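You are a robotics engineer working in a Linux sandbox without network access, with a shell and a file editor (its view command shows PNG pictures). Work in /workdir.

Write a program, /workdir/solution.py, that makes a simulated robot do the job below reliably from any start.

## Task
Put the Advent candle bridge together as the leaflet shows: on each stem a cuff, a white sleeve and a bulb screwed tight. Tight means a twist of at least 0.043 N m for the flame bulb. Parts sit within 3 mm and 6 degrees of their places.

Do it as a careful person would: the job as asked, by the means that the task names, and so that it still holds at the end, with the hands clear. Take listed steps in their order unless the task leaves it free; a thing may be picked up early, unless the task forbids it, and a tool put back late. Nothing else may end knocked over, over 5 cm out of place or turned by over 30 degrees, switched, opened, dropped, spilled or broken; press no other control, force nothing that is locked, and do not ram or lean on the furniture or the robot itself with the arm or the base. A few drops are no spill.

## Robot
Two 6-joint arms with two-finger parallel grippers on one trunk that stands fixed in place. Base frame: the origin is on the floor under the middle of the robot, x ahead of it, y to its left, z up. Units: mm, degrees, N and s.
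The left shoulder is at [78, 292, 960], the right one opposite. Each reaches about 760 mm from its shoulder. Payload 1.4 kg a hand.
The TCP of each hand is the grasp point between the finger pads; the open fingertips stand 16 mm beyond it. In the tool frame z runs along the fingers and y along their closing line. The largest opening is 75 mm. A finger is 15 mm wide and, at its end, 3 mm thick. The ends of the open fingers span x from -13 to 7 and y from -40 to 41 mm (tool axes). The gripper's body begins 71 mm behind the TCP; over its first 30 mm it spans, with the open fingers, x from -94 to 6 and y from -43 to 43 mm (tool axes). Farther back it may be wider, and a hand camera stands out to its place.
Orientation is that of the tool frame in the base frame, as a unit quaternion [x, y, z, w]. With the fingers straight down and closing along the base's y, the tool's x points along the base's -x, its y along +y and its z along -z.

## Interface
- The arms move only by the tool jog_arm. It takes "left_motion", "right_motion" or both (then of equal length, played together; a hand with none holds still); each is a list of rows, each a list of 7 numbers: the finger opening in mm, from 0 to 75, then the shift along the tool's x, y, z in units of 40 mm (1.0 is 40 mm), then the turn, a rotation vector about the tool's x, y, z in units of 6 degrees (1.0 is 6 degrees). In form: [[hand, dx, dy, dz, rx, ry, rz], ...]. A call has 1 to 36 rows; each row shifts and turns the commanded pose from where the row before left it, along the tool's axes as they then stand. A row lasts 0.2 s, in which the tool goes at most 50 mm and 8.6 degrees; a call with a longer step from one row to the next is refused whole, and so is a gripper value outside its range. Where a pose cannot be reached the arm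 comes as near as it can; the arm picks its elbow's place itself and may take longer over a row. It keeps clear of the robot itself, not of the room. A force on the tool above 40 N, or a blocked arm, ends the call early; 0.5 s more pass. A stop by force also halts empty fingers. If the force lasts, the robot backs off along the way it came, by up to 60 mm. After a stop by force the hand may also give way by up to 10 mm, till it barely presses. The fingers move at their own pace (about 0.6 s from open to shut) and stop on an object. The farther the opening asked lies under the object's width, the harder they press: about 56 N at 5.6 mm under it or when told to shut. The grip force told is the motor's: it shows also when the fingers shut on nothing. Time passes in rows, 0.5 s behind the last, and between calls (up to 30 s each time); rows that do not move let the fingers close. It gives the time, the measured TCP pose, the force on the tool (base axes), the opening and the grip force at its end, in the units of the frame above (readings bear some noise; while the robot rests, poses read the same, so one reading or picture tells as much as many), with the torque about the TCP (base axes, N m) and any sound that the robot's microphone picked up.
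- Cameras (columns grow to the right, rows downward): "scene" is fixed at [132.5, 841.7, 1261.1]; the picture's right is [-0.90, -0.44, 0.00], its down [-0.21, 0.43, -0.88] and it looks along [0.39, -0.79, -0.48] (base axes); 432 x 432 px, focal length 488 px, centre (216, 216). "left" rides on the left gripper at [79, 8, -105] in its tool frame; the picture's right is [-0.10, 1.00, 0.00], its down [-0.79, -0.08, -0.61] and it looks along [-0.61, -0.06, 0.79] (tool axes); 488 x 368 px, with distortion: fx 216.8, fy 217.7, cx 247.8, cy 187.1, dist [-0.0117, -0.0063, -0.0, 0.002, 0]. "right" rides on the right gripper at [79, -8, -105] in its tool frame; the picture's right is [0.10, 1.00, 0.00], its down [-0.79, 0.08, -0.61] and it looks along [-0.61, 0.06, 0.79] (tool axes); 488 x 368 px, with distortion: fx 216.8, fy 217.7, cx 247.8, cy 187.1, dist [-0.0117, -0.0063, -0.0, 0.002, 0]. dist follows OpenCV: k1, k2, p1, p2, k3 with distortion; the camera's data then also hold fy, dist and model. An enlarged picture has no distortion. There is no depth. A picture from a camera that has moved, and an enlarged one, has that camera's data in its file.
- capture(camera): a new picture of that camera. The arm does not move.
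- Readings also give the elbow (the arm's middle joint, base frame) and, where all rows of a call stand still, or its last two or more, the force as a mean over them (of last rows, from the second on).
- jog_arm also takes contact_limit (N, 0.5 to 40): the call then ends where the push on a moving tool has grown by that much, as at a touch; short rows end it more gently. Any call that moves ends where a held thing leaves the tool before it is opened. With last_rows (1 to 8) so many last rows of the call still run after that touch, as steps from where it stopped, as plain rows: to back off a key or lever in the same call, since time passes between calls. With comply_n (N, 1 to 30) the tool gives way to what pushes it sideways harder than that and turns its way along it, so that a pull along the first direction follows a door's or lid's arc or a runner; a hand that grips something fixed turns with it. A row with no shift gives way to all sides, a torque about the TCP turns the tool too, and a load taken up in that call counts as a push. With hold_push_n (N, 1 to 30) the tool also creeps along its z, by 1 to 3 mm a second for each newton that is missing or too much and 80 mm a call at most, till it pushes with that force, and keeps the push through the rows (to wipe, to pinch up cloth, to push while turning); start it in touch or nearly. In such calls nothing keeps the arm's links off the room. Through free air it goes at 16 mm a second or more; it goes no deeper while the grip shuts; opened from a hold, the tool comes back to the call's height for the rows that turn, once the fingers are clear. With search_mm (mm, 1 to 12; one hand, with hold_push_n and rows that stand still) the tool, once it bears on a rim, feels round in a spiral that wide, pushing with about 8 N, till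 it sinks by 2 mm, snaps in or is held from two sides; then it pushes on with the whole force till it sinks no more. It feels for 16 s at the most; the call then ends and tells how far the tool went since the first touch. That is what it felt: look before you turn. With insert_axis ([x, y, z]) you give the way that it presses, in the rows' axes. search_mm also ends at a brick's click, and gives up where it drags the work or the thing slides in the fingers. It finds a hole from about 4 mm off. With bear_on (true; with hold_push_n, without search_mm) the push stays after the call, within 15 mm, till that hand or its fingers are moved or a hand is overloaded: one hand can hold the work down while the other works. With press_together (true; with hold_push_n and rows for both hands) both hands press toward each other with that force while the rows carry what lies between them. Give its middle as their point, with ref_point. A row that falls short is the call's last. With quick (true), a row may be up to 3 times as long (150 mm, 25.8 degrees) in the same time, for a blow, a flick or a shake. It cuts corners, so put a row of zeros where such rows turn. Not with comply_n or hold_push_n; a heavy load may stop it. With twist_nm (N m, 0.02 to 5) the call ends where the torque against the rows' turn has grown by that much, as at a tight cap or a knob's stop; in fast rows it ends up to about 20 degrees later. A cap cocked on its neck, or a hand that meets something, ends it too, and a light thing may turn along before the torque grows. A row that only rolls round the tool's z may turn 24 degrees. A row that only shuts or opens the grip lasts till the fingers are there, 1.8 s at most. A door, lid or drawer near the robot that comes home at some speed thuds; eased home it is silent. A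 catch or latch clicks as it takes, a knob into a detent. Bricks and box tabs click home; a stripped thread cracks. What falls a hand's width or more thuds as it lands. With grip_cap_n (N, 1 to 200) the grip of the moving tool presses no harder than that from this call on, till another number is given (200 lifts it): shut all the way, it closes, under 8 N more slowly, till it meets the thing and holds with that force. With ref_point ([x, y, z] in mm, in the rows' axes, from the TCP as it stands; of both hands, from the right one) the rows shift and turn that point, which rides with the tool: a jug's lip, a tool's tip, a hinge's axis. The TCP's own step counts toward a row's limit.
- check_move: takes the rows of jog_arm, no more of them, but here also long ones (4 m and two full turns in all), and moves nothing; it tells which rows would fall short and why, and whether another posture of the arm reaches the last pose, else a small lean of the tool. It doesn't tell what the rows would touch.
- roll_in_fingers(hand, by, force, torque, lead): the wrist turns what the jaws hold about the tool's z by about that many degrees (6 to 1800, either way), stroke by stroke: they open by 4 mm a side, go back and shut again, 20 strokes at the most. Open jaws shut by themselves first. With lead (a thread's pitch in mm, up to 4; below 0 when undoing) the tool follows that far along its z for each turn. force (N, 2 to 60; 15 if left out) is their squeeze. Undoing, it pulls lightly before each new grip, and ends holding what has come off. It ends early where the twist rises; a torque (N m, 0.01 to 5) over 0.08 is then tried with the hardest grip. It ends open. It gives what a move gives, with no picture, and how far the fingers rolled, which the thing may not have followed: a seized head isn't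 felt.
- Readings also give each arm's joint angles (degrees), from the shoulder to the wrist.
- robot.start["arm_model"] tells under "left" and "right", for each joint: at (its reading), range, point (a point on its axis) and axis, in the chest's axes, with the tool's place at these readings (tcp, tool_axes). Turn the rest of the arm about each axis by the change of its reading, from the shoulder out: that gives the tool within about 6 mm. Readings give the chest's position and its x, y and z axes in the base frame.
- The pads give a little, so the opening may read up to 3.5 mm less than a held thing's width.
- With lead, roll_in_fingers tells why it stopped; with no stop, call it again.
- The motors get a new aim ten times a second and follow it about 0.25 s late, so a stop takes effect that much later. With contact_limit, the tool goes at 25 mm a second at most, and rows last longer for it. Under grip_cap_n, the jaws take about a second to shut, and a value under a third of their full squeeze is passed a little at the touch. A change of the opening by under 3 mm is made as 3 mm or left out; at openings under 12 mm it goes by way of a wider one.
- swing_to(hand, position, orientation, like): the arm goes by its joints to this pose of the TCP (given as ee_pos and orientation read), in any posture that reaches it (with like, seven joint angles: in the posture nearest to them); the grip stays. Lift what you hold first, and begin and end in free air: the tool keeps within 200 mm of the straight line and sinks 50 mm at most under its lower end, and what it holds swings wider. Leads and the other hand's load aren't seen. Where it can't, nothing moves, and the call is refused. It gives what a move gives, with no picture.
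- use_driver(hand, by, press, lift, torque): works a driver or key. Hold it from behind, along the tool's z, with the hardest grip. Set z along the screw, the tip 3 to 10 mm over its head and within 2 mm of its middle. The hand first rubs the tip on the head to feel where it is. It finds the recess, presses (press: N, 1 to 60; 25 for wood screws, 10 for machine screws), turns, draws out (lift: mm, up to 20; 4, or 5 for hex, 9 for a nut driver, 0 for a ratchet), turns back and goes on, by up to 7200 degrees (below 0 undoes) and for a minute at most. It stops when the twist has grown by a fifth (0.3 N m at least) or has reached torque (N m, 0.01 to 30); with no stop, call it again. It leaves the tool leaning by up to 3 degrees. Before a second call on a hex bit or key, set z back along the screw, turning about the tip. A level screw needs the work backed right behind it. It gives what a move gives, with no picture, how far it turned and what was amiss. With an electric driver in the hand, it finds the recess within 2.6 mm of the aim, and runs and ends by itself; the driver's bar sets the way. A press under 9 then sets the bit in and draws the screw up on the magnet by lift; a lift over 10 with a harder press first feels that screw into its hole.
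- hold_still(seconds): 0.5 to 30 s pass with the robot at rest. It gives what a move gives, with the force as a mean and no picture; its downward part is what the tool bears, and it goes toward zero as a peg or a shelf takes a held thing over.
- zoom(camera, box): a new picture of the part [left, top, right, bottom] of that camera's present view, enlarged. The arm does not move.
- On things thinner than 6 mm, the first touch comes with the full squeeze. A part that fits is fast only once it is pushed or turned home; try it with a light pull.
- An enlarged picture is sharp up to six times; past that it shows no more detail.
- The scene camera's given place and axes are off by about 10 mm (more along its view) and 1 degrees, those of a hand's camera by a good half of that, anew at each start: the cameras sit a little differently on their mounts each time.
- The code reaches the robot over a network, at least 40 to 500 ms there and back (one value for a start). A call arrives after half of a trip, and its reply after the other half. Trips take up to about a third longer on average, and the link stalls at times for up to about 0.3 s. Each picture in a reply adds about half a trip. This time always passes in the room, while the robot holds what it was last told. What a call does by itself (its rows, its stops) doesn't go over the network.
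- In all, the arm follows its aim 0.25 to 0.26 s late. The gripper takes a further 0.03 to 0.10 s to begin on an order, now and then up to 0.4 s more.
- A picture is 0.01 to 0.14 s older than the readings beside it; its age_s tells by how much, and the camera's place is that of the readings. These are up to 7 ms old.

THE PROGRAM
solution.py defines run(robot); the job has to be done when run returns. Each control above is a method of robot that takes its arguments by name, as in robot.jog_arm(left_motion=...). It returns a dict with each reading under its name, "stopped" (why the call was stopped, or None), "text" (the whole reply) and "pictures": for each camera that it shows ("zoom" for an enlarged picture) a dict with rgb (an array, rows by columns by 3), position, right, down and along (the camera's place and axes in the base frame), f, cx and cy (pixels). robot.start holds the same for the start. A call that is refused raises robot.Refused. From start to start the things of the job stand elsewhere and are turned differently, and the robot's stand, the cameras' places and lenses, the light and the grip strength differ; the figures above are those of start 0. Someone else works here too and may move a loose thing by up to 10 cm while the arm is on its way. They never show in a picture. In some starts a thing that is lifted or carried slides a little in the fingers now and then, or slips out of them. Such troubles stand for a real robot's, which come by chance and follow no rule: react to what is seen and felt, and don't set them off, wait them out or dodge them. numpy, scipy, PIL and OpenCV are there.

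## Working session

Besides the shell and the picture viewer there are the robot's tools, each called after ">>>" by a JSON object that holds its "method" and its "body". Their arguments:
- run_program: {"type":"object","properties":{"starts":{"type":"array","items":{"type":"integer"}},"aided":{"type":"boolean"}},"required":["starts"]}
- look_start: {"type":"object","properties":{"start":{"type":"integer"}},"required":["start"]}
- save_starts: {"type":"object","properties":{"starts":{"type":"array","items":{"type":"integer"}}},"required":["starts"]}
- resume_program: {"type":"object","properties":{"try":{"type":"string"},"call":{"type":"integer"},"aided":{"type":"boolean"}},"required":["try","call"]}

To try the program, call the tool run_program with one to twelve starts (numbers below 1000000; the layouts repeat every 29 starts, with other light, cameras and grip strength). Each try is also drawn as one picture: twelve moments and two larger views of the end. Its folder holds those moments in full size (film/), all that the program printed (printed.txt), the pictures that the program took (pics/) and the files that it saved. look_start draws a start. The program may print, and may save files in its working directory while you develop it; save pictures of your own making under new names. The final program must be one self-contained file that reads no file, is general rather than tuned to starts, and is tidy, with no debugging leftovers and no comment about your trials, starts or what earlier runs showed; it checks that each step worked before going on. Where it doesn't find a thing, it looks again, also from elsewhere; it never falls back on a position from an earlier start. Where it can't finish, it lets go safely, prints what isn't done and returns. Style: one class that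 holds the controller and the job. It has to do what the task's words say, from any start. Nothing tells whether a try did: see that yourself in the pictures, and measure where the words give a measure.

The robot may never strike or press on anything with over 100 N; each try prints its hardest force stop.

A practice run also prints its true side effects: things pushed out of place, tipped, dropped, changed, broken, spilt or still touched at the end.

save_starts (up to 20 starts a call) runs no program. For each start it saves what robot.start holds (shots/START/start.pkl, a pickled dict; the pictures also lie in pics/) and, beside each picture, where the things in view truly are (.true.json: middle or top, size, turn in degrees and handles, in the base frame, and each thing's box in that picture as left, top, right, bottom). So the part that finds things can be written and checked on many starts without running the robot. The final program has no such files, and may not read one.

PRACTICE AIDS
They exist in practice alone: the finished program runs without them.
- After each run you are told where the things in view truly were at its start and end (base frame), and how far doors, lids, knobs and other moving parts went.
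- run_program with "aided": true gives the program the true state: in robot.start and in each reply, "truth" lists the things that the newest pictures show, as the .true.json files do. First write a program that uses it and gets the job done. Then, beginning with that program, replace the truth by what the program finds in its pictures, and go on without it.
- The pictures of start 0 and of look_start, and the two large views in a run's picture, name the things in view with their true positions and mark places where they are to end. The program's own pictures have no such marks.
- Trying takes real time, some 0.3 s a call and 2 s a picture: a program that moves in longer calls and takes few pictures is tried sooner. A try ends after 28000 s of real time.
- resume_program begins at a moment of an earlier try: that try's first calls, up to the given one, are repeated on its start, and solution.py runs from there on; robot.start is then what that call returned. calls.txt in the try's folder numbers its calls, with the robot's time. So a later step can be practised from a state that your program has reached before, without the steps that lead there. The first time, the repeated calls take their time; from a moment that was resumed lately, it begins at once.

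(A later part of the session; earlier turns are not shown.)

>>> {"method": "run_program", "body": {"starts": [0,1,2,3,5,6,7,9,10,13,18,26], "aided": true}}

```text
start 0: the program ran to its end; ended at 2202 s after 948 calls; force stops 0; side effects: none; picture: runs/025_start0/film.png
truly, at the start (base frame, mm): stepped candle base middle [470.0, 3.0, 817.0], turned 171.0 degrees; candle cuff middle [430.0, 439.0, 755.0], turned 78.0 degrees; candle sleeve middle [623.0, 431.0, 775.0], turned 33.0 degrees; candle cuff middle [560.0, 360.0, 755.0], turned 99.0 degrees; candle sleeve middle [407.0, 284.0, 783.0], turned -78.0 degrees; candle cuff middle [329.0, 262.0, 754.0], turned 114.0 degrees; candle sleeve middle [452.0, 322.0, 783.0], turned -46.0 degrees; candle cuff middle [543.0, -184.0, 755.0], turned -106.0 degrees; candle sleeve middle [329.0, -376.0, 775.0], turned -4.0 degrees; candle cuff middle [553.0, -379.0, 753.0], turned 7.0 degrees; candle sleeve middle [622.0, -249.0, 783.0], turned 76.0 degrees; flame bulb middle [509.0, 478.0, 748.0], turned 80.0 degrees; flame bulb middle [579.0, 240.0, 747.0], turned 93.0 degrees; flame bulb middle [306.0, 312.0, 748.0], turned -129.0 degrees; flame bulb middle [601.0, -145.0, 747.0], turned 126.0 degrees; flame bulb middle [415.0, -272.0, 755.0], turned 8.0 degrees
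truly, at the end (base frame, mm): stepped candle base middle [423.0, 25.0, 817.0], turned 111.0 degrees; candle cuff middle [423.0, 25.0, 817.0], turned -68.0 degrees; candle sleeve middle [422.0, 25.0, 859.0], turned -14.0 degrees; candle cuff middle [401.0, 83.0, 797.0], turned -107.0 degrees; candle sleeve middle [401.0, 83.0, 839.0], turned -119.0 degrees; candle cuff middle [466.0, -91.0, 777.0], turned 30.0 degrees; candle cuff middle [445.0, -33.0, 797.0], turned -84.0 degrees; candle sleeve middle [466.0, -92.0, 819.0], turned -24.0 degrees; candle sleeve middle [444.0, -33.0, 839.0], turned 133.0 degrees; flame bulb middle [423.0, 25.0, 912.0], turned 156.0 degrees; flame bulb middle [444.0, -33.0, 892.0], turned 42.0 degrees; flame bulb middle [466.0, -91.0, 872.0], turned -61.0 degrees; flame bulb middle [401.0, 83.0, 892.0], turned -137.0 degrees; first candle board middle [466.0, 369.0, 752.0], turned -88.0 degrees; second candle board middle [511.0, -265.0, 752.0], turned -93.0 degrees
127 the green cuff is not on its stem
209 stopped in row 4 (right hand): the held thing left the tool; the commanded pose is now the measured one
736 the bulb is not on its stem
846 no bulb is within reach
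AMISS [('green', 4), ('white', 4), ('bulb', 4)]
calls 948 mishaps 4 wall 2701 cpu 123

start 1: the program ran to its end; ended at 2875 s after 1137 calls; force stops 0; side effects: none; picture: runs/025_start1/film.png
truly, at the start (base frame, mm): stepped candle base middle [554.0, 59.0, 817.0], turned -89.0 degrees; candle cuff middle [668.0, 354.0, 752.0], turned -125.0 degrees; candle sleeve middle [428.0, 444.0, 783.0], turned 164.0 degrees; candle cuff middle [457.0, 386.0, 755.0], turned -124.0 degrees; candle sleeve middle [469.0, 456.0, 783.0], turned 77.0 degrees; candle cuff middle [367.0, 275.0, 752.0], turned 61.0 degrees; candle sleeve middle [620.0, 261.0, 783.0], turned 37.0 degrees; candle cuff middle [598.0, -168.0, 752.0], turned 172.0 degrees; candle sleeve middle [448.0, -162.0, 783.0], turned 64.0 degrees; candle cuff middle [398.0, -362.0, 753.0], turned 99.0 degrees; candle sleeve middle [419.0, -266.0, 783.0], turned 99.0 degrees; flame bulb middle [359.0, 385.0, 747.0], turned -36.0 degrees; flame bulb middle [550.0, 474.0, 747.0], turned -80.0 degrees; flame bulb middle [568.0, 368.0, 755.0], turned -79.0 degrees; flame bulb middle [609.0, -382.0, 755.0], turned -73.0 degrees; flame bulb middle [391.0, -181.0, 747.0], turned -8.0 degrees
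truly, at the end (base frame, mm): stepped candle base middle [451.0, 57.0, 817.0], turned -101.0 degrees; candle cuff middle [428.0, -65.0, 777.0], turned -144.0 degrees; candle sleeve middle [475.0, 178.0, 819.0], turned 132.0 degrees; candle cuff middle [440.0, -4.0, 797.0], turned 154.0 degrees; candle sleeve middle [463.0, 117.0, 839.0], turned 77.0 degrees; candle cuff middle [474.0, 178.0, 777.0], turned 135.0 degrees; candle sleeve middle [451.0, 56.0, 859.0], turned 56.0 degrees; candle cuff middle [463.0, 117.0, 797.0], turned 90.0 degrees; candle sleeve middle [429.0, -65.0, 819.0], turned 78.0 degrees; candle cuff middle [452.0, 57.0, 817.0], turned 176.0 degrees; candle sleeve middle [440.0, -4.0, 839.0], turned 138.0 degrees; flame bulb middle [474.0, 178.0, 872.0], turned 163.0 degrees; flame bulb middle [451.0, 57.0, 912.0], turned -128.0 degrees; flame bulb middle [440.0, -4.0, 892.0], turned -137.0 degrees; flame bulb middle [463.0, 118.0, 892.0], turned -138.0 degrees; flame bulb middle [428.0, -65.0, 872.0], turned -33.0 degrees
137 the green cuff is not on its stem
154 the green cuff is not on its stem
168 the green cuff is not on its stem
247 the gold cuff is not on its stem
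287 the gold cuff is not on its stem
879 Not done: the bulb on stem 2
ALL SEATED
calls 1137 mishaps 21 wall 3534 cpu 156

start 2: the program ran to its end; ended at 2041 s after 928 calls; force stops 0; side effects: advent bulb5 is still touched; picture: runs/025_start2/film.png
truly, at the start (base frame, mm): stepped candle base middle [488.0, 85.0, 817.0], turned 63.0 degrees; candle cuff middle [394.0, 364.0, 755.0], turned 74.0 degrees; candle sleeve middle [537.0, 388.0, 783.0], turned 173.0 degrees; candle cuff middle [318.0, 403.0, 752.0], turned -26.0 degrees; candle sleeve middle [623.0, 504.0, 775.0], turned -113.0 degrees; candle cuff middle [512.0, 523.0, 753.0], turned -46.0 degrees; candle sleeve middle [504.0, 439.0, 783.0], turned 27.0 degrees; candle cuff middle [560.0, -178.0, 755.0], turned 28.0 degrees; candle sleeve middle [397.0, -225.0, 783.0], turned -84.0 degrees; candle cuff middle [562.0, -331.0, 753.0], turned 176.0 degrees; candle sleeve middle [518.0, -299.0, 783.0], turned 161.0 degrees; flame bulb middle [389.0, 456.0, 755.0], turned -22.0 degrees; flame bulb middle [580.0, 438.0, 755.0], turned 151.0 degrees; flame bulb middle [571.0, 286.0, 748.0], turned -133.0 degrees; flame bulb middle [406.0, -185.0, 755.0], turned -1.0 degrees; flame bulb middle [356.0, -331.0, 749.0], turned -36.0 degrees
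truly, at the end (base frame, mm): stepped candle base middle [471.0, 92.0, 817.0], turned 63.0 degrees; candle cuff middle [471.0, 92.0, 817.0], turned 71.0 degrees; candle sleeve middle [528.0, 202.0, 819.0], turned 150.0 degrees; candle cuff middle [443.0, 37.0, 797.0], turned -158.0 degrees; candle sleeve middle [499.0, 147.0, 839.0], turned -176.0 degrees; candle cuff middle [527.0, 202.0, 777.0], turned -172.0 degrees; candle sleeve middle [443.0, 37.0, 839.0], turned -59.0 degrees; candle cuff middle [499.0, 147.0, 797.0], turned 8.0 degrees; candle sleeve middle [414.0, -18.0, 819.0], turned -96.0 degrees; candle cuff middle [415.0, -18.0, 777.0], turned -69.0 degrees; candle sleeve middle [472.0, 92.0, 859.0], turned -168.0 degrees; flame bulb middle [415.0, -18.0, 872.0], turned -120.0 degrees; flame bulb middle [443.0, 37.0, 892.0], turned 164.0 degrees; flame bulb middle [528.0, 202.0, 872.0], turned 87.0 degrees; flame bulb middle [500.0, 147.0, 892.0], turned -129.0 degrees; flame bulb middle [473.0, 93.0, 966.0], turned 66.0 degrees
249 the gold cuff is not on its stem
257 the gold cuff is not on its stem
456 the bulb is not on its stem
823 no bulb is within reach
910 the bulb does not go onto its stem
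925 Not done: the bulb on stem 3
AMISS [('bulb', 2)]
calls 928 mishaps 24 wall 2627 cpu 163

start 3: the program ran to its end; ended at 2027 s after 917 calls; force stops 0; side effects: none; picture: runs/025_start3/film.png
truly, at the start (base frame, mm): stepped candle base middle [483.0, 25.0, 817.0], turned 176.0 degrees; candle cuff middle [490.0, 421.0, 751.0], turned -55.0 degrees; candle sleeve middle [513.0, 300.0, 783.0], turned 12.0 degrees; candle cuff middle [408.0, 379.0, 755.0], turned 22.0 degrees; candle sleeve middle [492.0, 210.0, 783.0], turned 25.0 degrees; candle cuff middle [408.0, 197.0, 754.0], turned -36.0 degrees; candle sleeve middle [556.0, 382.0, 783.0], turned -162.0 degrees; candle cuff middle [330.0, -336.0, 755.0], turned 169.0 degrees; candle sleeve middle [589.0, -337.0, 783.0], turned 92.0 degrees; candle cuff middle [399.0, -410.0, 755.0], turned 87.0 degrees; candle sleeve middle [519.0, -327.0, 783.0], turned 141.0 degrees; flame bulb middle [608.0, 195.0, 755.0], turned -165.0 degrees; flame bulb middle [330.0, 398.0, 748.0], turned 124.0 degrees; flame bulb middle [393.0, 315.0, 755.0], turned 13.0 degrees; flame bulb middle [328.0, -163.0, 747.0], turned -58.0 degrees; flame bulb middle [575.0, -195.0, 747.0], turned -92.0 degrees
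truly, at the end (base frame, mm): stepped candle base middle [413.0, -13.0, 817.0], turned 115.0 degrees; candle cuff middle [361.0, 99.0, 777.0], turned 132.0 degrees; candle sleeve middle [361.0, 100.0, 819.0], turned 0.0 degrees; candle cuff middle [387.0, 43.0, 797.0], turned 131.0 degrees; candle sleeve middle [387.0, 43.0, 839.0], turned 32.0 degrees; candle cuff middle [413.0, -14.0, 817.0], turned -39.0 degrees; candle sleeve middle [413.0, -13.0, 859.0], turned 118.0 degrees; candle cuff middle [439.0, -69.0, 797.0], turned -160.0 degrees; candle sleeve middle [439.0, -69.0, 839.0], turned 138.0 degrees; candle cuff middle [464.0, -126.0, 777.0], turned 42.0 degrees; candle sleeve middle [464.0, -126.0, 819.0], turned 163.0 degrees; flame bulb middle [439.0, -70.0, 892.0], turned -167.0 degrees; flame bulb middle [387.0, 43.0, 892.0], turned -34.0 degrees; flame bulb middle [361.0, 100.0, 872.0], turned 167.0 degrees; flame bulb middle [464.0, -126.0, 872.0], turned 3.0 degrees; flame bulb middle [413.0, -13.0, 912.0], turned -150.0 degrees
603 stopped in row 24 (left hand): the held thing left the tool; the commanded pose is now the measured one
616 stopped in row 24 (left hand): the held thing left the tool; the commanded pose is now the measured one
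ALL SEATED
calls 917 mishaps 2 wall 2813 cpu 119

start 5: the program ran to its end; ended at 1964 s after 865 calls; force stops 0; side effects: none; picture: runs/025_start5/film.png
truly, at the start (base frame, mm): stepped candle base middle [472.0, 13.0, 817.0], turned 168.0 degrees; candle cuff middle [383.0, 469.0, 755.0], turned -80.0 degrees; candle sleeve middle [522.0, 361.0, 783.0], turned 54.0 degrees; candle cuff middle [384.0, 264.0, 755.0], turned -84.0 degrees; candle sleeve middle [565.0, 336.0, 783.0], turned 46.0 degrees; candle cuff middle [594.0, 279.0, 755.0], turned -109.0 degrees; candle sleeve middle [316.0, 270.0, 775.0], turned 142.0 degrees; candle cuff middle [385.0, -198.0, 755.0], turned -159.0 degrees; candle sleeve middle [545.0, -193.0, 783.0], turned 13.0 degrees; candle cuff middle [509.0, -321.0, 755.0], turned 103.0 degrees; candle sleeve middle [582.0, -344.0, 783.0], turned 154.0 degrees; flame bulb middle [356.0, 408.0, 755.0], turned -120.0 degrees; flame bulb middle [563.0, 498.0, 748.0], turned 37.0 degrees; flame bulb middle [641.0, 363.0, 748.0], turned -6.0 degrees; flame bulb middle [439.0, -153.0, 750.0], turned 46.0 degrees; flame bulb middle [373.0, -280.0, 755.0], turned -39.0 degrees
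truly, at the end (base frame, mm): stepped candle base middle [417.0, 59.0, 817.0], turned -123.0 degrees; candle cuff middle [350.0, -44.0, 777.0], turned 180.0 degrees; candle sleeve middle [485.0, 163.0, 819.0], turned -9.0 degrees; candle cuff middle [383.0, 8.0, 797.0], turned -141.0 degrees; candle sleeve middle [383.0, 8.0, 839.0], turned 16.0 degrees; candle cuff middle [485.0, 164.0, 777.0], turned -66.0 degrees; candle sleeve middle [350.0, -45.0, 819.0], turned 166.0 degrees; candle cuff middle [451.0, 112.0, 797.0], turned 155.0 degrees; candle sleeve middle [451.0, 111.0, 839.0], turned 22.0 degrees; candle cuff middle [417.0, 59.0, 817.0], turned 164.0 degrees; candle sleeve middle [417.0, 59.0, 859.0], turned -147.0 degrees; flame bulb middle [350.0, -45.0, 872.0], turned 162.0 degrees; flame bulb middle [451.0, 111.0, 892.0], turned 174.0 degrees; flame bulb middle [417.0, 59.0, 912.0], turned 98.0 degrees; flame bulb middle [384.0, 7.0, 892.0], turned -95.0 degrees; flame bulb middle [485.0, 163.0, 872.0], turned -141.0 degrees
ALL SEATED
calls 865 mishaps 0 wall 2572 cpu 129

start 6: the program ran to its end; ended at 2960 s after 1253 calls; force stops 0; side effects: none; picture: runs/025_start6/film.png
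truly, at the start (base frame, mm): stepped candle base middle [482.0, 47.0, 817.0], turned -84.0 degrees; candle cuff middle [463.0, 478.0, 751.0], turned 82.0 degrees; candle sleeve middle [572.0, 364.0, 775.0], turned 11.0 degrees; candle cuff middle [325.0, 360.0, 755.0], turned -90.0 degrees; candle sleeve middle [454.0, 328.0, 783.0], turned 89.0 degrees; candle cuff middle [380.0, 242.0, 752.0], turned 89.0 degrees; candle sleeve middle [619.0, 406.0, 751.0], turned 87.0 degrees; candle cuff middle [441.0, -280.0, 755.0], turned -88.0 degrees; candle sleeve middle [442.0, -408.0, 751.0], turned 178.0 degrees; candle cuff middle [359.0, -377.0, 751.0], turned 80.0 degrees; candle sleeve middle [526.0, -272.0, 783.0], turned 21.0 degrees; flame bulb middle [454.0, 417.0, 755.0], turned 100.0 degrees; flame bulb middle [435.0, 220.0, 748.0], turned -91.0 degrees; flame bulb middle [355.0, 442.0, 755.0], turned -83.0 degrees; flame bulb middle [327.0, -256.0, 755.0], turned -1.0 degrees; flame bulb middle [617.0, -195.0, 747.0], turned -5.0 degrees
truly, at the end (base frame, mm): stepped candle base middle [471.0, 45.0, 817.0], turned -92.0 degrees; candle sleeve middle [473.0, 107.0, 839.0], turned -45.0 degrees; candle cuff middle [469.0, -17.0, 797.0], turned 177.0 degrees; candle sleeve middle [475.0, 169.0, 819.0], turned 62.0 degrees; candle cuff middle [470.0, 45.0, 817.0], turned 143.0 degrees; candle sleeve middle [471.0, 45.0, 859.0], turned -4.0 degrees; candle sleeve middle [469.0, -16.0, 839.0], turned -121.0 degrees; candle cuff middle [467.0, -78.0, 777.0], turned -153.0 degrees; candle sleeve middle [467.0, -78.0, 819.0], turned 43.0 degrees; flame bulb middle [473.0, 107.0, 892.0], turned -84.0 degrees; flame bulb middle [471.0, 45.0, 912.0], turned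 -136.0 degrees; flame bulb middle [467.0, -79.0, 872.0], turned -147.0 degrees; flame bulb middle [475.0, 169.0, 872.0], turned -116.0 degrees; flame bulb middle [469.0, -17.0, 892.0], turned 39.0 degrees; first candle board middle [419.0, 360.0, 752.0], turned -90.0 degrees; second candle board middle [397.0, -258.0, 752.0], turned -88.0 degrees
350 the sleeve is not on its stem
561 stopped in row 19 (right hand): the held thing left the tool; the commanded pose is now the measured one
637 the bulb is not screwed home
711 the bulb is not screwed home
752 stopped in row 12 (right hand): the held thing left the tool; the commanded pose is now the measured one
AMISS [('green', 0), ('green', 1)]
calls 1253 mishaps 8 wall 4270 cpu 156

start 7: the program ran to its end; ended at 3982 s after 1512 calls; force stops 0; side effects: advent bulb2 on the floor; picture: runs/025_start7/film.png
truly, at the start (base frame, mm): stepped candle base middle [481.0, -255.0, 817.0], turned 23.0 degrees; candle cuff middle [398.0, 118.0, 755.0], turned 97.0 degrees; candle sleeve middle [294.0, 47.0, 751.0], turned -89.0 degrees; candle cuff middle [510.0, 227.0, 752.0], turned 8.0 degrees; candle sleeve middle [348.0, 116.0, 783.0], turned -62.0 degrees; candle cuff middle [388.0, -8.0, 752.0], turned -112.0 degrees; candle sleeve middle [598.0, 128.0, 783.0], turned 87.0 degrees; candle cuff middle [539.0, -604.0, 755.0], turned -39.0 degrees; candle sleeve middle [473.0, -410.0, 783.0], turned -178.0 degrees; candle cuff middle [318.0, -486.0, 752.0], turned 83.0 degrees; candle sleeve middle [555.0, -402.0, 783.0], turned -9.0 degrees; flame bulb middle [575.0, 208.0, 756.0], turned -59.0 degrees; flame bulb middle [636.0, 87.0, 747.0], turned 34.0 degrees; flame bulb middle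 [330.0, 173.0, 755.0], turned 155.0 degrees; flame bulb middle [304.0, -424.0, 748.0], turned 166.0 degrees; flame bulb middle [530.0, -491.0, 755.0], turned 40.0 degrees
truly, at the end (base frame, mm): stepped candle base middle [449.0, -196.0, 817.0], turned 73.0 degrees; candle cuff middle [449.0, -196.0, 817.0], turned 92.0 degrees; candle sleeve middle [467.0, -137.0, 839.0], turned -86.0 degrees; candle cuff middle [468.0, -137.0, 797.0], turned -119.0 degrees; candle sleeve middle [430.0, -255.0, 839.0], turned -115.0 degrees; candle cuff middle [412.0, -315.0, 777.0], turned 94.0 degrees; candle sleeve middle [449.0, -196.0, 859.0], turned 46.0 degrees; candle cuff middle [431.0, -255.0, 797.0], turned 23.0 degrees; candle sleeve middle [411.0, -315.0, 819.0], turned 136.0 degrees; candle cuff middle [485.0, -78.0, 777.0], turned -136.0 degrees; candle sleeve middle [486.0, -78.0, 819.0], turned -1.0 degrees; flame bulb middle [467.0, -137.0, 892.0], turned 177.0 degrees; flame bulb middle [499.0, -1579.0, 8.0], turned -153.0 degrees; flame bulb middle [412.0, -315.0, 872.0], turned -174.0 degrees; flame bulb middle [486.0, -78.0, 872.0], turned -69.0 degrees; flame bulb middle [430.0, -255.0, 892.0], turned -139.0 degrees
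282 the sleeve does not go onto its stem
665 the bulb is not on its stem
885 the bulb is not on its stem
937 no bulb is within reach
981 no bulb is within reach
1509 Not done: the bulb on stem 3
AMISS [('bulb', 2)]
calls 1512 mishaps 18 wall 4226 cpu 400

start 9: the program ran to its end; ended at 2183 s after 959 calls; force stops 0; side effects: none; picture: runs/025_start9/film.png
truly, at the start (base frame, mm): stepped candle base middle [485.0, -15.0, 817.0], turned -71.0 degrees; candle cuff middle [323.0, 341.0, 753.0], turned 148.0 degrees; candle sleeve middle [431.0, 288.0, 783.0], turned -112.0 degrees; candle cuff middle [457.0, 403.0, 751.0], turned 124.0 degrees; candle sleeve middle [601.0, 418.0, 775.0], turned 113.0 degrees; candle cuff middle [359.0, 260.0, 755.0], turned -180.0 degrees; candle sleeve middle [622.0, 213.0, 783.0], turned -27.0 degrees; candle cuff middle [545.0, -327.0, 755.0], turned -149.0 degrees; candle sleeve middle [536.0, -259.0, 783.0], turned -91.0 degrees; candle cuff middle [561.0, -429.0, 747.0], turned 169.0 degrees; candle sleeve middle [435.0, -405.0, 783.0], turned 23.0 degrees; flame bulb middle [623.0, 341.0, 751.0], turned 50.0 degrees; flame bulb middle [510.0, 215.0, 755.0], turned -151.0 degrees; flame bulb middle [630.0, 315.0, 751.0], turned 75.0 degrees; flame bulb middle [353.0, -315.0, 755.0], turned -133.0 degrees; flame bulb middle [379.0, -370.0, 755.0], turned -33.0 degrees
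truly, at the end (base frame, mm): stepped candle base middle [402.0, -15.0, 817.0], turned -74.0 degrees; candle sleeve middle [368.0, 104.0, 819.0], turned -123.0 degrees; candle sleeve middle [419.0, -75.0, 839.0], turned 48.0 degrees; candle cuff middle [402.0, -15.0, 817.0], turned 128.0 degrees; candle sleeve middle [402.0, -15.0, 859.0], turned -41.0 degrees; candle cuff middle [419.0, -74.0, 797.0], turned -96.0 degrees; candle sleeve middle [385.0, 45.0, 839.0], turned -75.0 degrees; candle cuff middle [436.0, -134.0, 777.0], turned -7.0 degrees; candle sleeve middle [436.0, -134.0, 819.0], turned 56.0 degrees; flame bulb middle [419.0, -75.0, 892.0], turned -53.0 degrees; flame bulb middle [402.0, -15.0, 912.0], turned -128.0 degrees; flame bulb middle [385.0, 45.0, 892.0], turned -45.0 degrees; flame bulb middle [368.0, 104.0, 872.0], turned -122.0 degrees; flame bulb middle [436.0, -134.0, 872.0], turned -94.0 degrees; first candle board middle [477.0, 286.0, 752.0], turned -84.0 degrees; second candle board middle [487.0, -305.0, 752.0], turned -89.0 degrees
401 the bulb is not on its stem
741 stopped in row 20 (right hand): the held thing left the tool; the commanded pose is now the measured one
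754 stopped in row 18 (right hand): the held thing left the tool; the commanded pose is now the measured one
769 stopped in row 20 (right hand): the held thing left the tool; the commanded pose is now the measured one
782 stopped in row 20 (right hand): the held thing left the tool; the commanded pose is now the measured one
AMISS [('green', 0)]
calls 959 mishaps 6 wall 3076 cpu 113

start 10: the program ran to its end; ended at 4178 s after 1623 calls; force stops 0; side effects: none; picture: runs/025_start10/film.png
truly, at the start (base frame, mm): stepped candle base middle [525.0, -8.0, 817.0], turned 173.0 degrees; candle cuff middle [538.0, 470.0, 752.0], turned 120.0 degrees; candle sleeve middle [411.0, 444.0, 783.0], turned -138.0 degrees; candle cuff middle [608.0, 262.0, 755.0], turned 71.0 degrees; candle sleeve middle [568.0, 355.0, 783.0], turned 152.0 degrees; candle cuff middle [380.0, 277.0, 754.0], turned 119.0 degrees; candle sleeve middle [335.0, 406.0, 751.0], turned 82.0 degrees; candle cuff middle [383.0, -179.0, 755.0], turned 129.0 degrees; candle sleeve middle [512.0, -279.0, 783.0], turned -168.0 degrees; candle cuff middle [500.0, -189.0, 755.0], turned 41.0 degrees; candle sleeve middle [621.0, -204.0, 783.0], turned -32.0 degrees; flame bulb middle [547.0, 294.0, 755.0], turned -156.0 degrees; flame bulb middle [422.0, 386.0, 755.0], turned -117.0 degrees; flame bulb middle [601.0, 421.0, 755.0], turned -50.0 degrees; flame bulb middle [464.0, -309.0, 755.0], turned 38.0 degrees; flame bulb middle [567.0, -344.0, 755.0], turned -24.0 degrees
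truly, at the end (base frame, mm): stepped candle base middle [432.0, 53.0, 817.0], turned -106.0 degrees; candle sleeve middle [467.0, 172.0, 819.0], turned -173.0 degrees; candle cuff middle [450.0, 112.0, 797.0], turned 81.0 degrees; candle cuff middle [466.0, 172.0, 777.0], turned 142.0 degrees; candle sleeve middle [450.0, 112.0, 839.0], turned 38.0 degrees; flame bulb middle [466.0, 172.0, 872.0], turned 164.0 degrees; flame bulb middle [449.0, 113.0, 892.0], turned -125.0 degrees; first candle board middle [512.0, 360.0, 752.0], turned -103.0 degrees; second candle board middle [509.0, -284.0, 752.0], turned -98.0 degrees
336 the sleeve is not on its stem
407 the bulb is not on its stem
801 stopped in row 21 (left hand): the held thing left the tool; the commanded pose is now the measured one
920 no bulb is within reach
968 no bulb is within reach
1620 Not done: the bulb on stem 3
AMISS [('bulb', 2)]
calls 1623 mishaps 22 wall 4843 cpu 386

start 13: the program ran to its end; ended at 1998 s after 857 calls; force stops 0; side effects: none; picture: runs/025_start13/film.png
truly, at the start (base frame, mm): stepped candle base middle [551.0, 21.0, 817.0], turned -89.0 degrees; candle cuff middle [501.0, 359.0, 755.0], turned 101.0 degrees; candle sleeve middle [401.0, 419.0, 783.0], turned -134.0 degrees; candle cuff middle [369.0, 315.0, 755.0], turned 115.0 degrees; candle sleeve middle [357.0, 255.0, 783.0], turned -120.0 degrees; candle cuff middle [446.0, 230.0, 755.0], turned 55.0 degrees; candle sleeve middle [568.0, 277.0, 783.0], turned 64.0 degrees; candle cuff middle [329.0, -223.0, 754.0], turned 16.0 degrees; candle sleeve middle [401.0, -420.0, 783.0], turned 33.0 degrees; candle cuff middle [588.0, -366.0, 755.0], turned -180.0 degrees; candle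 sleeve middle [497.0, -350.0, 783.0], turned 71.0 degrees; flame bulb middle [491.0, 274.0, 755.0], turned -177.0 degrees; flame bulb middle [606.0, 372.0, 748.0], turned -6.0 degrees; flame bulb middle [325.0, 196.0, 748.0], turned -98.0 degrees; flame bulb middle [385.0, -296.0, 755.0], turned -84.0 degrees; flame bulb middle [530.0, -251.0, 755.0], turned -47.0 degrees
truly, at the end (base frame, mm): stepped candle base middle [444.0, -17.0, 817.0], turned -87.0 degrees; candle cuff middle [445.0, -16.0, 817.0], turned 52.0 degrees; candle sleeve middle [437.0, 107.0, 819.0], turned -161.0 degrees; candle sleeve middle [441.0, 45.0, 839.0], turned -113.0 degrees; candle cuff middle [438.0, 107.0, 777.0], turned 51.0 degrees; candle sleeve middle [445.0, -16.0, 859.0], turned 32.0 degrees; candle cuff middle [441.0, 45.0, 797.0], turned 177.0 degrees; candle sleeve middle [451.0, -140.0, 819.0], turned 113.0 degrees; candle sleeve middle [448.0, -79.0, 839.0], turned 74.0 degrees; flame bulb middle [451.0, -140.0, 872.0], turned -150.0 degrees; flame bulb middle [448.0, -78.0, 892.0], turned -164.0 degrees; flame bulb middle [444.0, -17.0, 912.0], turned -159.0 degrees; flame bulb middle [438.0, 107.0, 872.0], turned -117.0 degrees; flame bulb middle [441.0, 45.0, 892.0], turned -132.0 degrees; first candle board middle [440.0, 332.0, 752.0], turned -82.0 degrees; second candle board middle [469.0, -319.0, 752.0], turned -92.0 degrees
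191 the green cuff is not on its stem
ALL SEATED
calls 857 mishaps 1 wall 2536 cpu 110

start 18: the program ran to its end; ended at 2040 s after 914 calls; force stops 1, the hardest at 40 N; side effects: none; picture: runs/025_start18/film.png
truly, at the start (base frame, mm): stepped candle base middle [527.0, 71.0, 817.0], turned 39.0 degrees; candle cuff middle [426.0, 389.0, 755.0], turned 55.0 degrees; candle sleeve middle [367.0, 409.0, 775.0], turned 180.0 degrees; candle cuff middle [570.0, 365.0, 755.0], turned 124.0 degrees; candle sleeve middle [585.0, 448.0, 783.0], turned 49.0 degrees; candle cuff middle [533.0, 476.0, 752.0], turned 1.0 degrees; candle sleeve middle [670.0, 476.0, 775.0], turned 126.0 degrees; candle cuff middle [486.0, -173.0, 755.0], turned 12.0 degrees; candle sleeve middle [672.0, -323.0, 775.0], turned 40.0 degrees; candle cuff middle [373.0, -372.0, 753.0], turned 49.0 degrees; candle sleeve middle [560.0, -312.0, 783.0], turned 95.0 degrees; flame bulb middle [498.0, 236.0, 748.0], turned -96.0 degrees; flame bulb middle [723.0, 318.0, 748.0], turned -34.0 degrees; flame bulb middle [686.0, 288.0, 749.0], turned -79.0 degrees; flame bulb middle [545.0, -398.0, 750.0], turned -163.0 degrees; flame bulb middle [499.0, -353.0, 755.0], turned -163.0 degrees
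truly, at the end (base frame, mm): stepped candle base middle [388.0, 26.0, 817.0], turned 86.0 degrees; candle cuff middle [398.0, 149.0, 777.0], turned -172.0 degrees; candle sleeve middle [398.0, 150.0, 819.0], turned -160.0 degrees; candle cuff middle [384.0, -36.0, 797.0], turned 95.0 degrees; candle sleeve middle [384.0, -36.0, 839.0], turned -24.0 degrees; candle cuff middle [389.0, 26.0, 817.0], turned -124.0 degrees; candle sleeve middle [389.0, 26.0, 859.0], turned 70.0 degrees; candle cuff middle [393.0, 87.0, 797.0], turned 134.0 degrees; candle sleeve middle [393.0, 88.0, 839.0], turned 143.0 degrees; candle cuff middle [380.0, -97.0, 777.0], turned -37.0 degrees; candle sleeve middle [379.0, -97.0, 819.0], turned 116.0 degrees; flame bulb middle [398.0, 150.0, 872.0], turned 65.0 degrees; flame bulb middle [393.0, 88.0, 892.0], turned 160.0 degrees; flame bulb middle [384.0, -36.0, 892.0], turned -105.0 degrees; flame bulb middle [388.0, 26.0, 912.0], turned 94.0 degrees; flame bulb middle [379.0, -98.0, 872.0], turned -18.0 degrees
486 stopped in row 14 (left hand): the force on the tool passed its limit at 40 N (the readings are from after the stop); the commanded pose is now the measured one
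504 the bulb is not on its stem
714 the bulb is not on its stem
846 the bulb is not on its stem
ALL SEATED
calls 914 mishaps 4 wall 2660 cpu 128

start 26: the program ran to its end; ended at 2257 s after 1036 calls; force stops 0; side effects: none; picture: runs/025_start26/film.png
truly, at the start (base frame, mm): stepped candle base middle [504.0, -68.0, 817.0], turned 123.0 degrees; candle cuff middle [350.0, 338.0, 753.0], turned 137.0 degrees; candle sleeve middle [555.0, 232.0, 783.0], turned 166.0 degrees; candle cuff middle [435.0, 352.0, 755.0], turned 69.0 degrees; candle sleeve middle [489.0, 110.0, 751.0], turned 180.0 degrees; candle cuff middle [400.0, 188.0, 755.0], turned -90.0 degrees; candle sleeve middle [327.0, 147.0, 775.0], turned 23.0 degrees; candle cuff middle [610.0, -322.0, 752.0], turned 14.0 degrees; candle sleeve middle [411.0, -366.0, 783.0], turned -105.0 degrees; candle cuff middle [315.0, -471.0, 752.0], turned -151.0 degrees; candle sleeve middle [535.0, -440.0, 783.0], turned -115.0 degrees; flame bulb middle [518.0, 321.0, 755.0], turned -136.0 degrees; flame bulb middle [316.0, 268.0, 748.0], turned -14.0 degrees; flame bulb middle [552.0, -242.0, 748.0], turned 73.0 degrees; flame bulb middle [583.0, -386.0, 755.0], turned -111.0 degrees; second candle board middle [458.0, -361.0, 752.0], turned -89.0 degrees
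truly, at the end (base frame, mm): stepped candle base middle [417.0, -49.0, 817.0], turned 110.0 degrees; candle cuff middle [375.0, 67.0, 777.0], turned -159.0 degrees; candle sleeve middle [375.0, 67.0, 819.0], turned 122.0 degrees; candle cuff middle [439.0, -107.0, 797.0], turned 129.0 degrees; candle sleeve middle [417.0, -48.0, 859.0], turned 46.0 degrees; candle cuff middle [417.0, -49.0, 817.0], turned 36.0 degrees; candle sleeve middle [396.0, 9.0, 839.0], turned 38.0 degrees; candle cuff middle [396.0, 9.0, 797.0], turned 22.0 degrees; candle sleeve middle [460.0, -166.0, 819.0], turned -77.0 degrees; candle cuff middle [460.0, -165.0, 777.0], turned 75.0 degrees; candle sleeve middle [439.0, -108.0, 839.0], turned -47.0 degrees; flame bulb middle [439.0, -107.0, 892.0], turned -80.0 degrees; flame bulb middle [460.0, -165.0, 872.0], turned -137.0 degrees; flame bulb middle [417.0, -49.0, 912.0], turned -19.0 degrees; flame bulb middle [396.0, 9.0, 892.0], turned -100.0 degrees; second candle board middle [458.0, -361.0, 752.0], turned -89.0 degrees
224 the gold cuff is not on its stem
655 stopped in row 25 (left hand): the held thing left the tool; the commanded pose is now the measured one
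665 stopped in row 24 (left hand): the held thing left the tool; the commanded pose is now the measured one
678 stopped in row 25 (left hand): the held thing left the tool; the commanded pose is now the measured one
689 stopped in row 16 (left hand): the held thing left the tool; the commanded pose is now the measured one
828 Not done: the bulb on stem 2
AMISS [('bulb', 4)]
calls 1036 mishaps 16 wall 3156 cpu 150
```

```bash
cd /workdir && wc -l src/*.py dev/*.py && ls runs | tail -30
```

```text
   187 src/a_head.py
   101 src/b_shapes.py
   272 src/c_vision.py
   107 src/d_room.py
    39 src/e_class.py
    51 src/f_model.py
   223 src/g_see.py
   233 src/h_plan.py
    98 src/i_move.py
   170 src/j_look.py
   277 src/k_job.py
    43 dev/an1.py
    44 dev/an2.py
    28 dev/an3.py
    18 dev/an5.py
    21 dev/an6.py
    80 dev/arm1.py
    15 dev/cal0.py
    33 dev/col.py
   110 dev/debug.py
    10 dev/det.py
     9 dev/det2.py
    11 dev/det3.py
    15 dev/ex10.py
    19 dev/ex11.py
    30 dev/ex12.py
    39 dev/ex13.py
    39 dev/ex14.py
    26 dev/ex2.py
    31 dev/ex3.py
    45 dev/ex4.py
    37 dev/ex5.py
    19 dev/ex6.py
    15 dev/ex7.py
    12 dev/ex8.py
    14 dev/ex9.py
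    14 dev/exc.py
    58 dev/fing.py
    82 dev/kin.py
    15 dev/lay.py
    14 dev/lint.py
     7 dev/maps.py
    48 dev/off.py
    17 dev/pl1.py
    13 dev/pl2.py
    30 dev/pl3.py
    16 dev/rep.py
    11 dev/show.py
    12 dev/t1.py
    12 dev/t2.py
    20 dev/t3.py
    11 dev/t4.py
    16 dev/views.py
   134 dev/vis0.py
  3051 total
019_start22
019_start24
019_start26
019_start4
019_start7
019_start8
020_start0
020_start4
021_start0
021_start4
021_start40
022_start0
022_start4
022_start40
023_start4
024_start0
024_start1
024_start12
025_start0
025_start1
025_start10
025_start13
025_start18
025_start2
025_start26
025_start3
025_start5
025_start6
025_start7
025_start9
```

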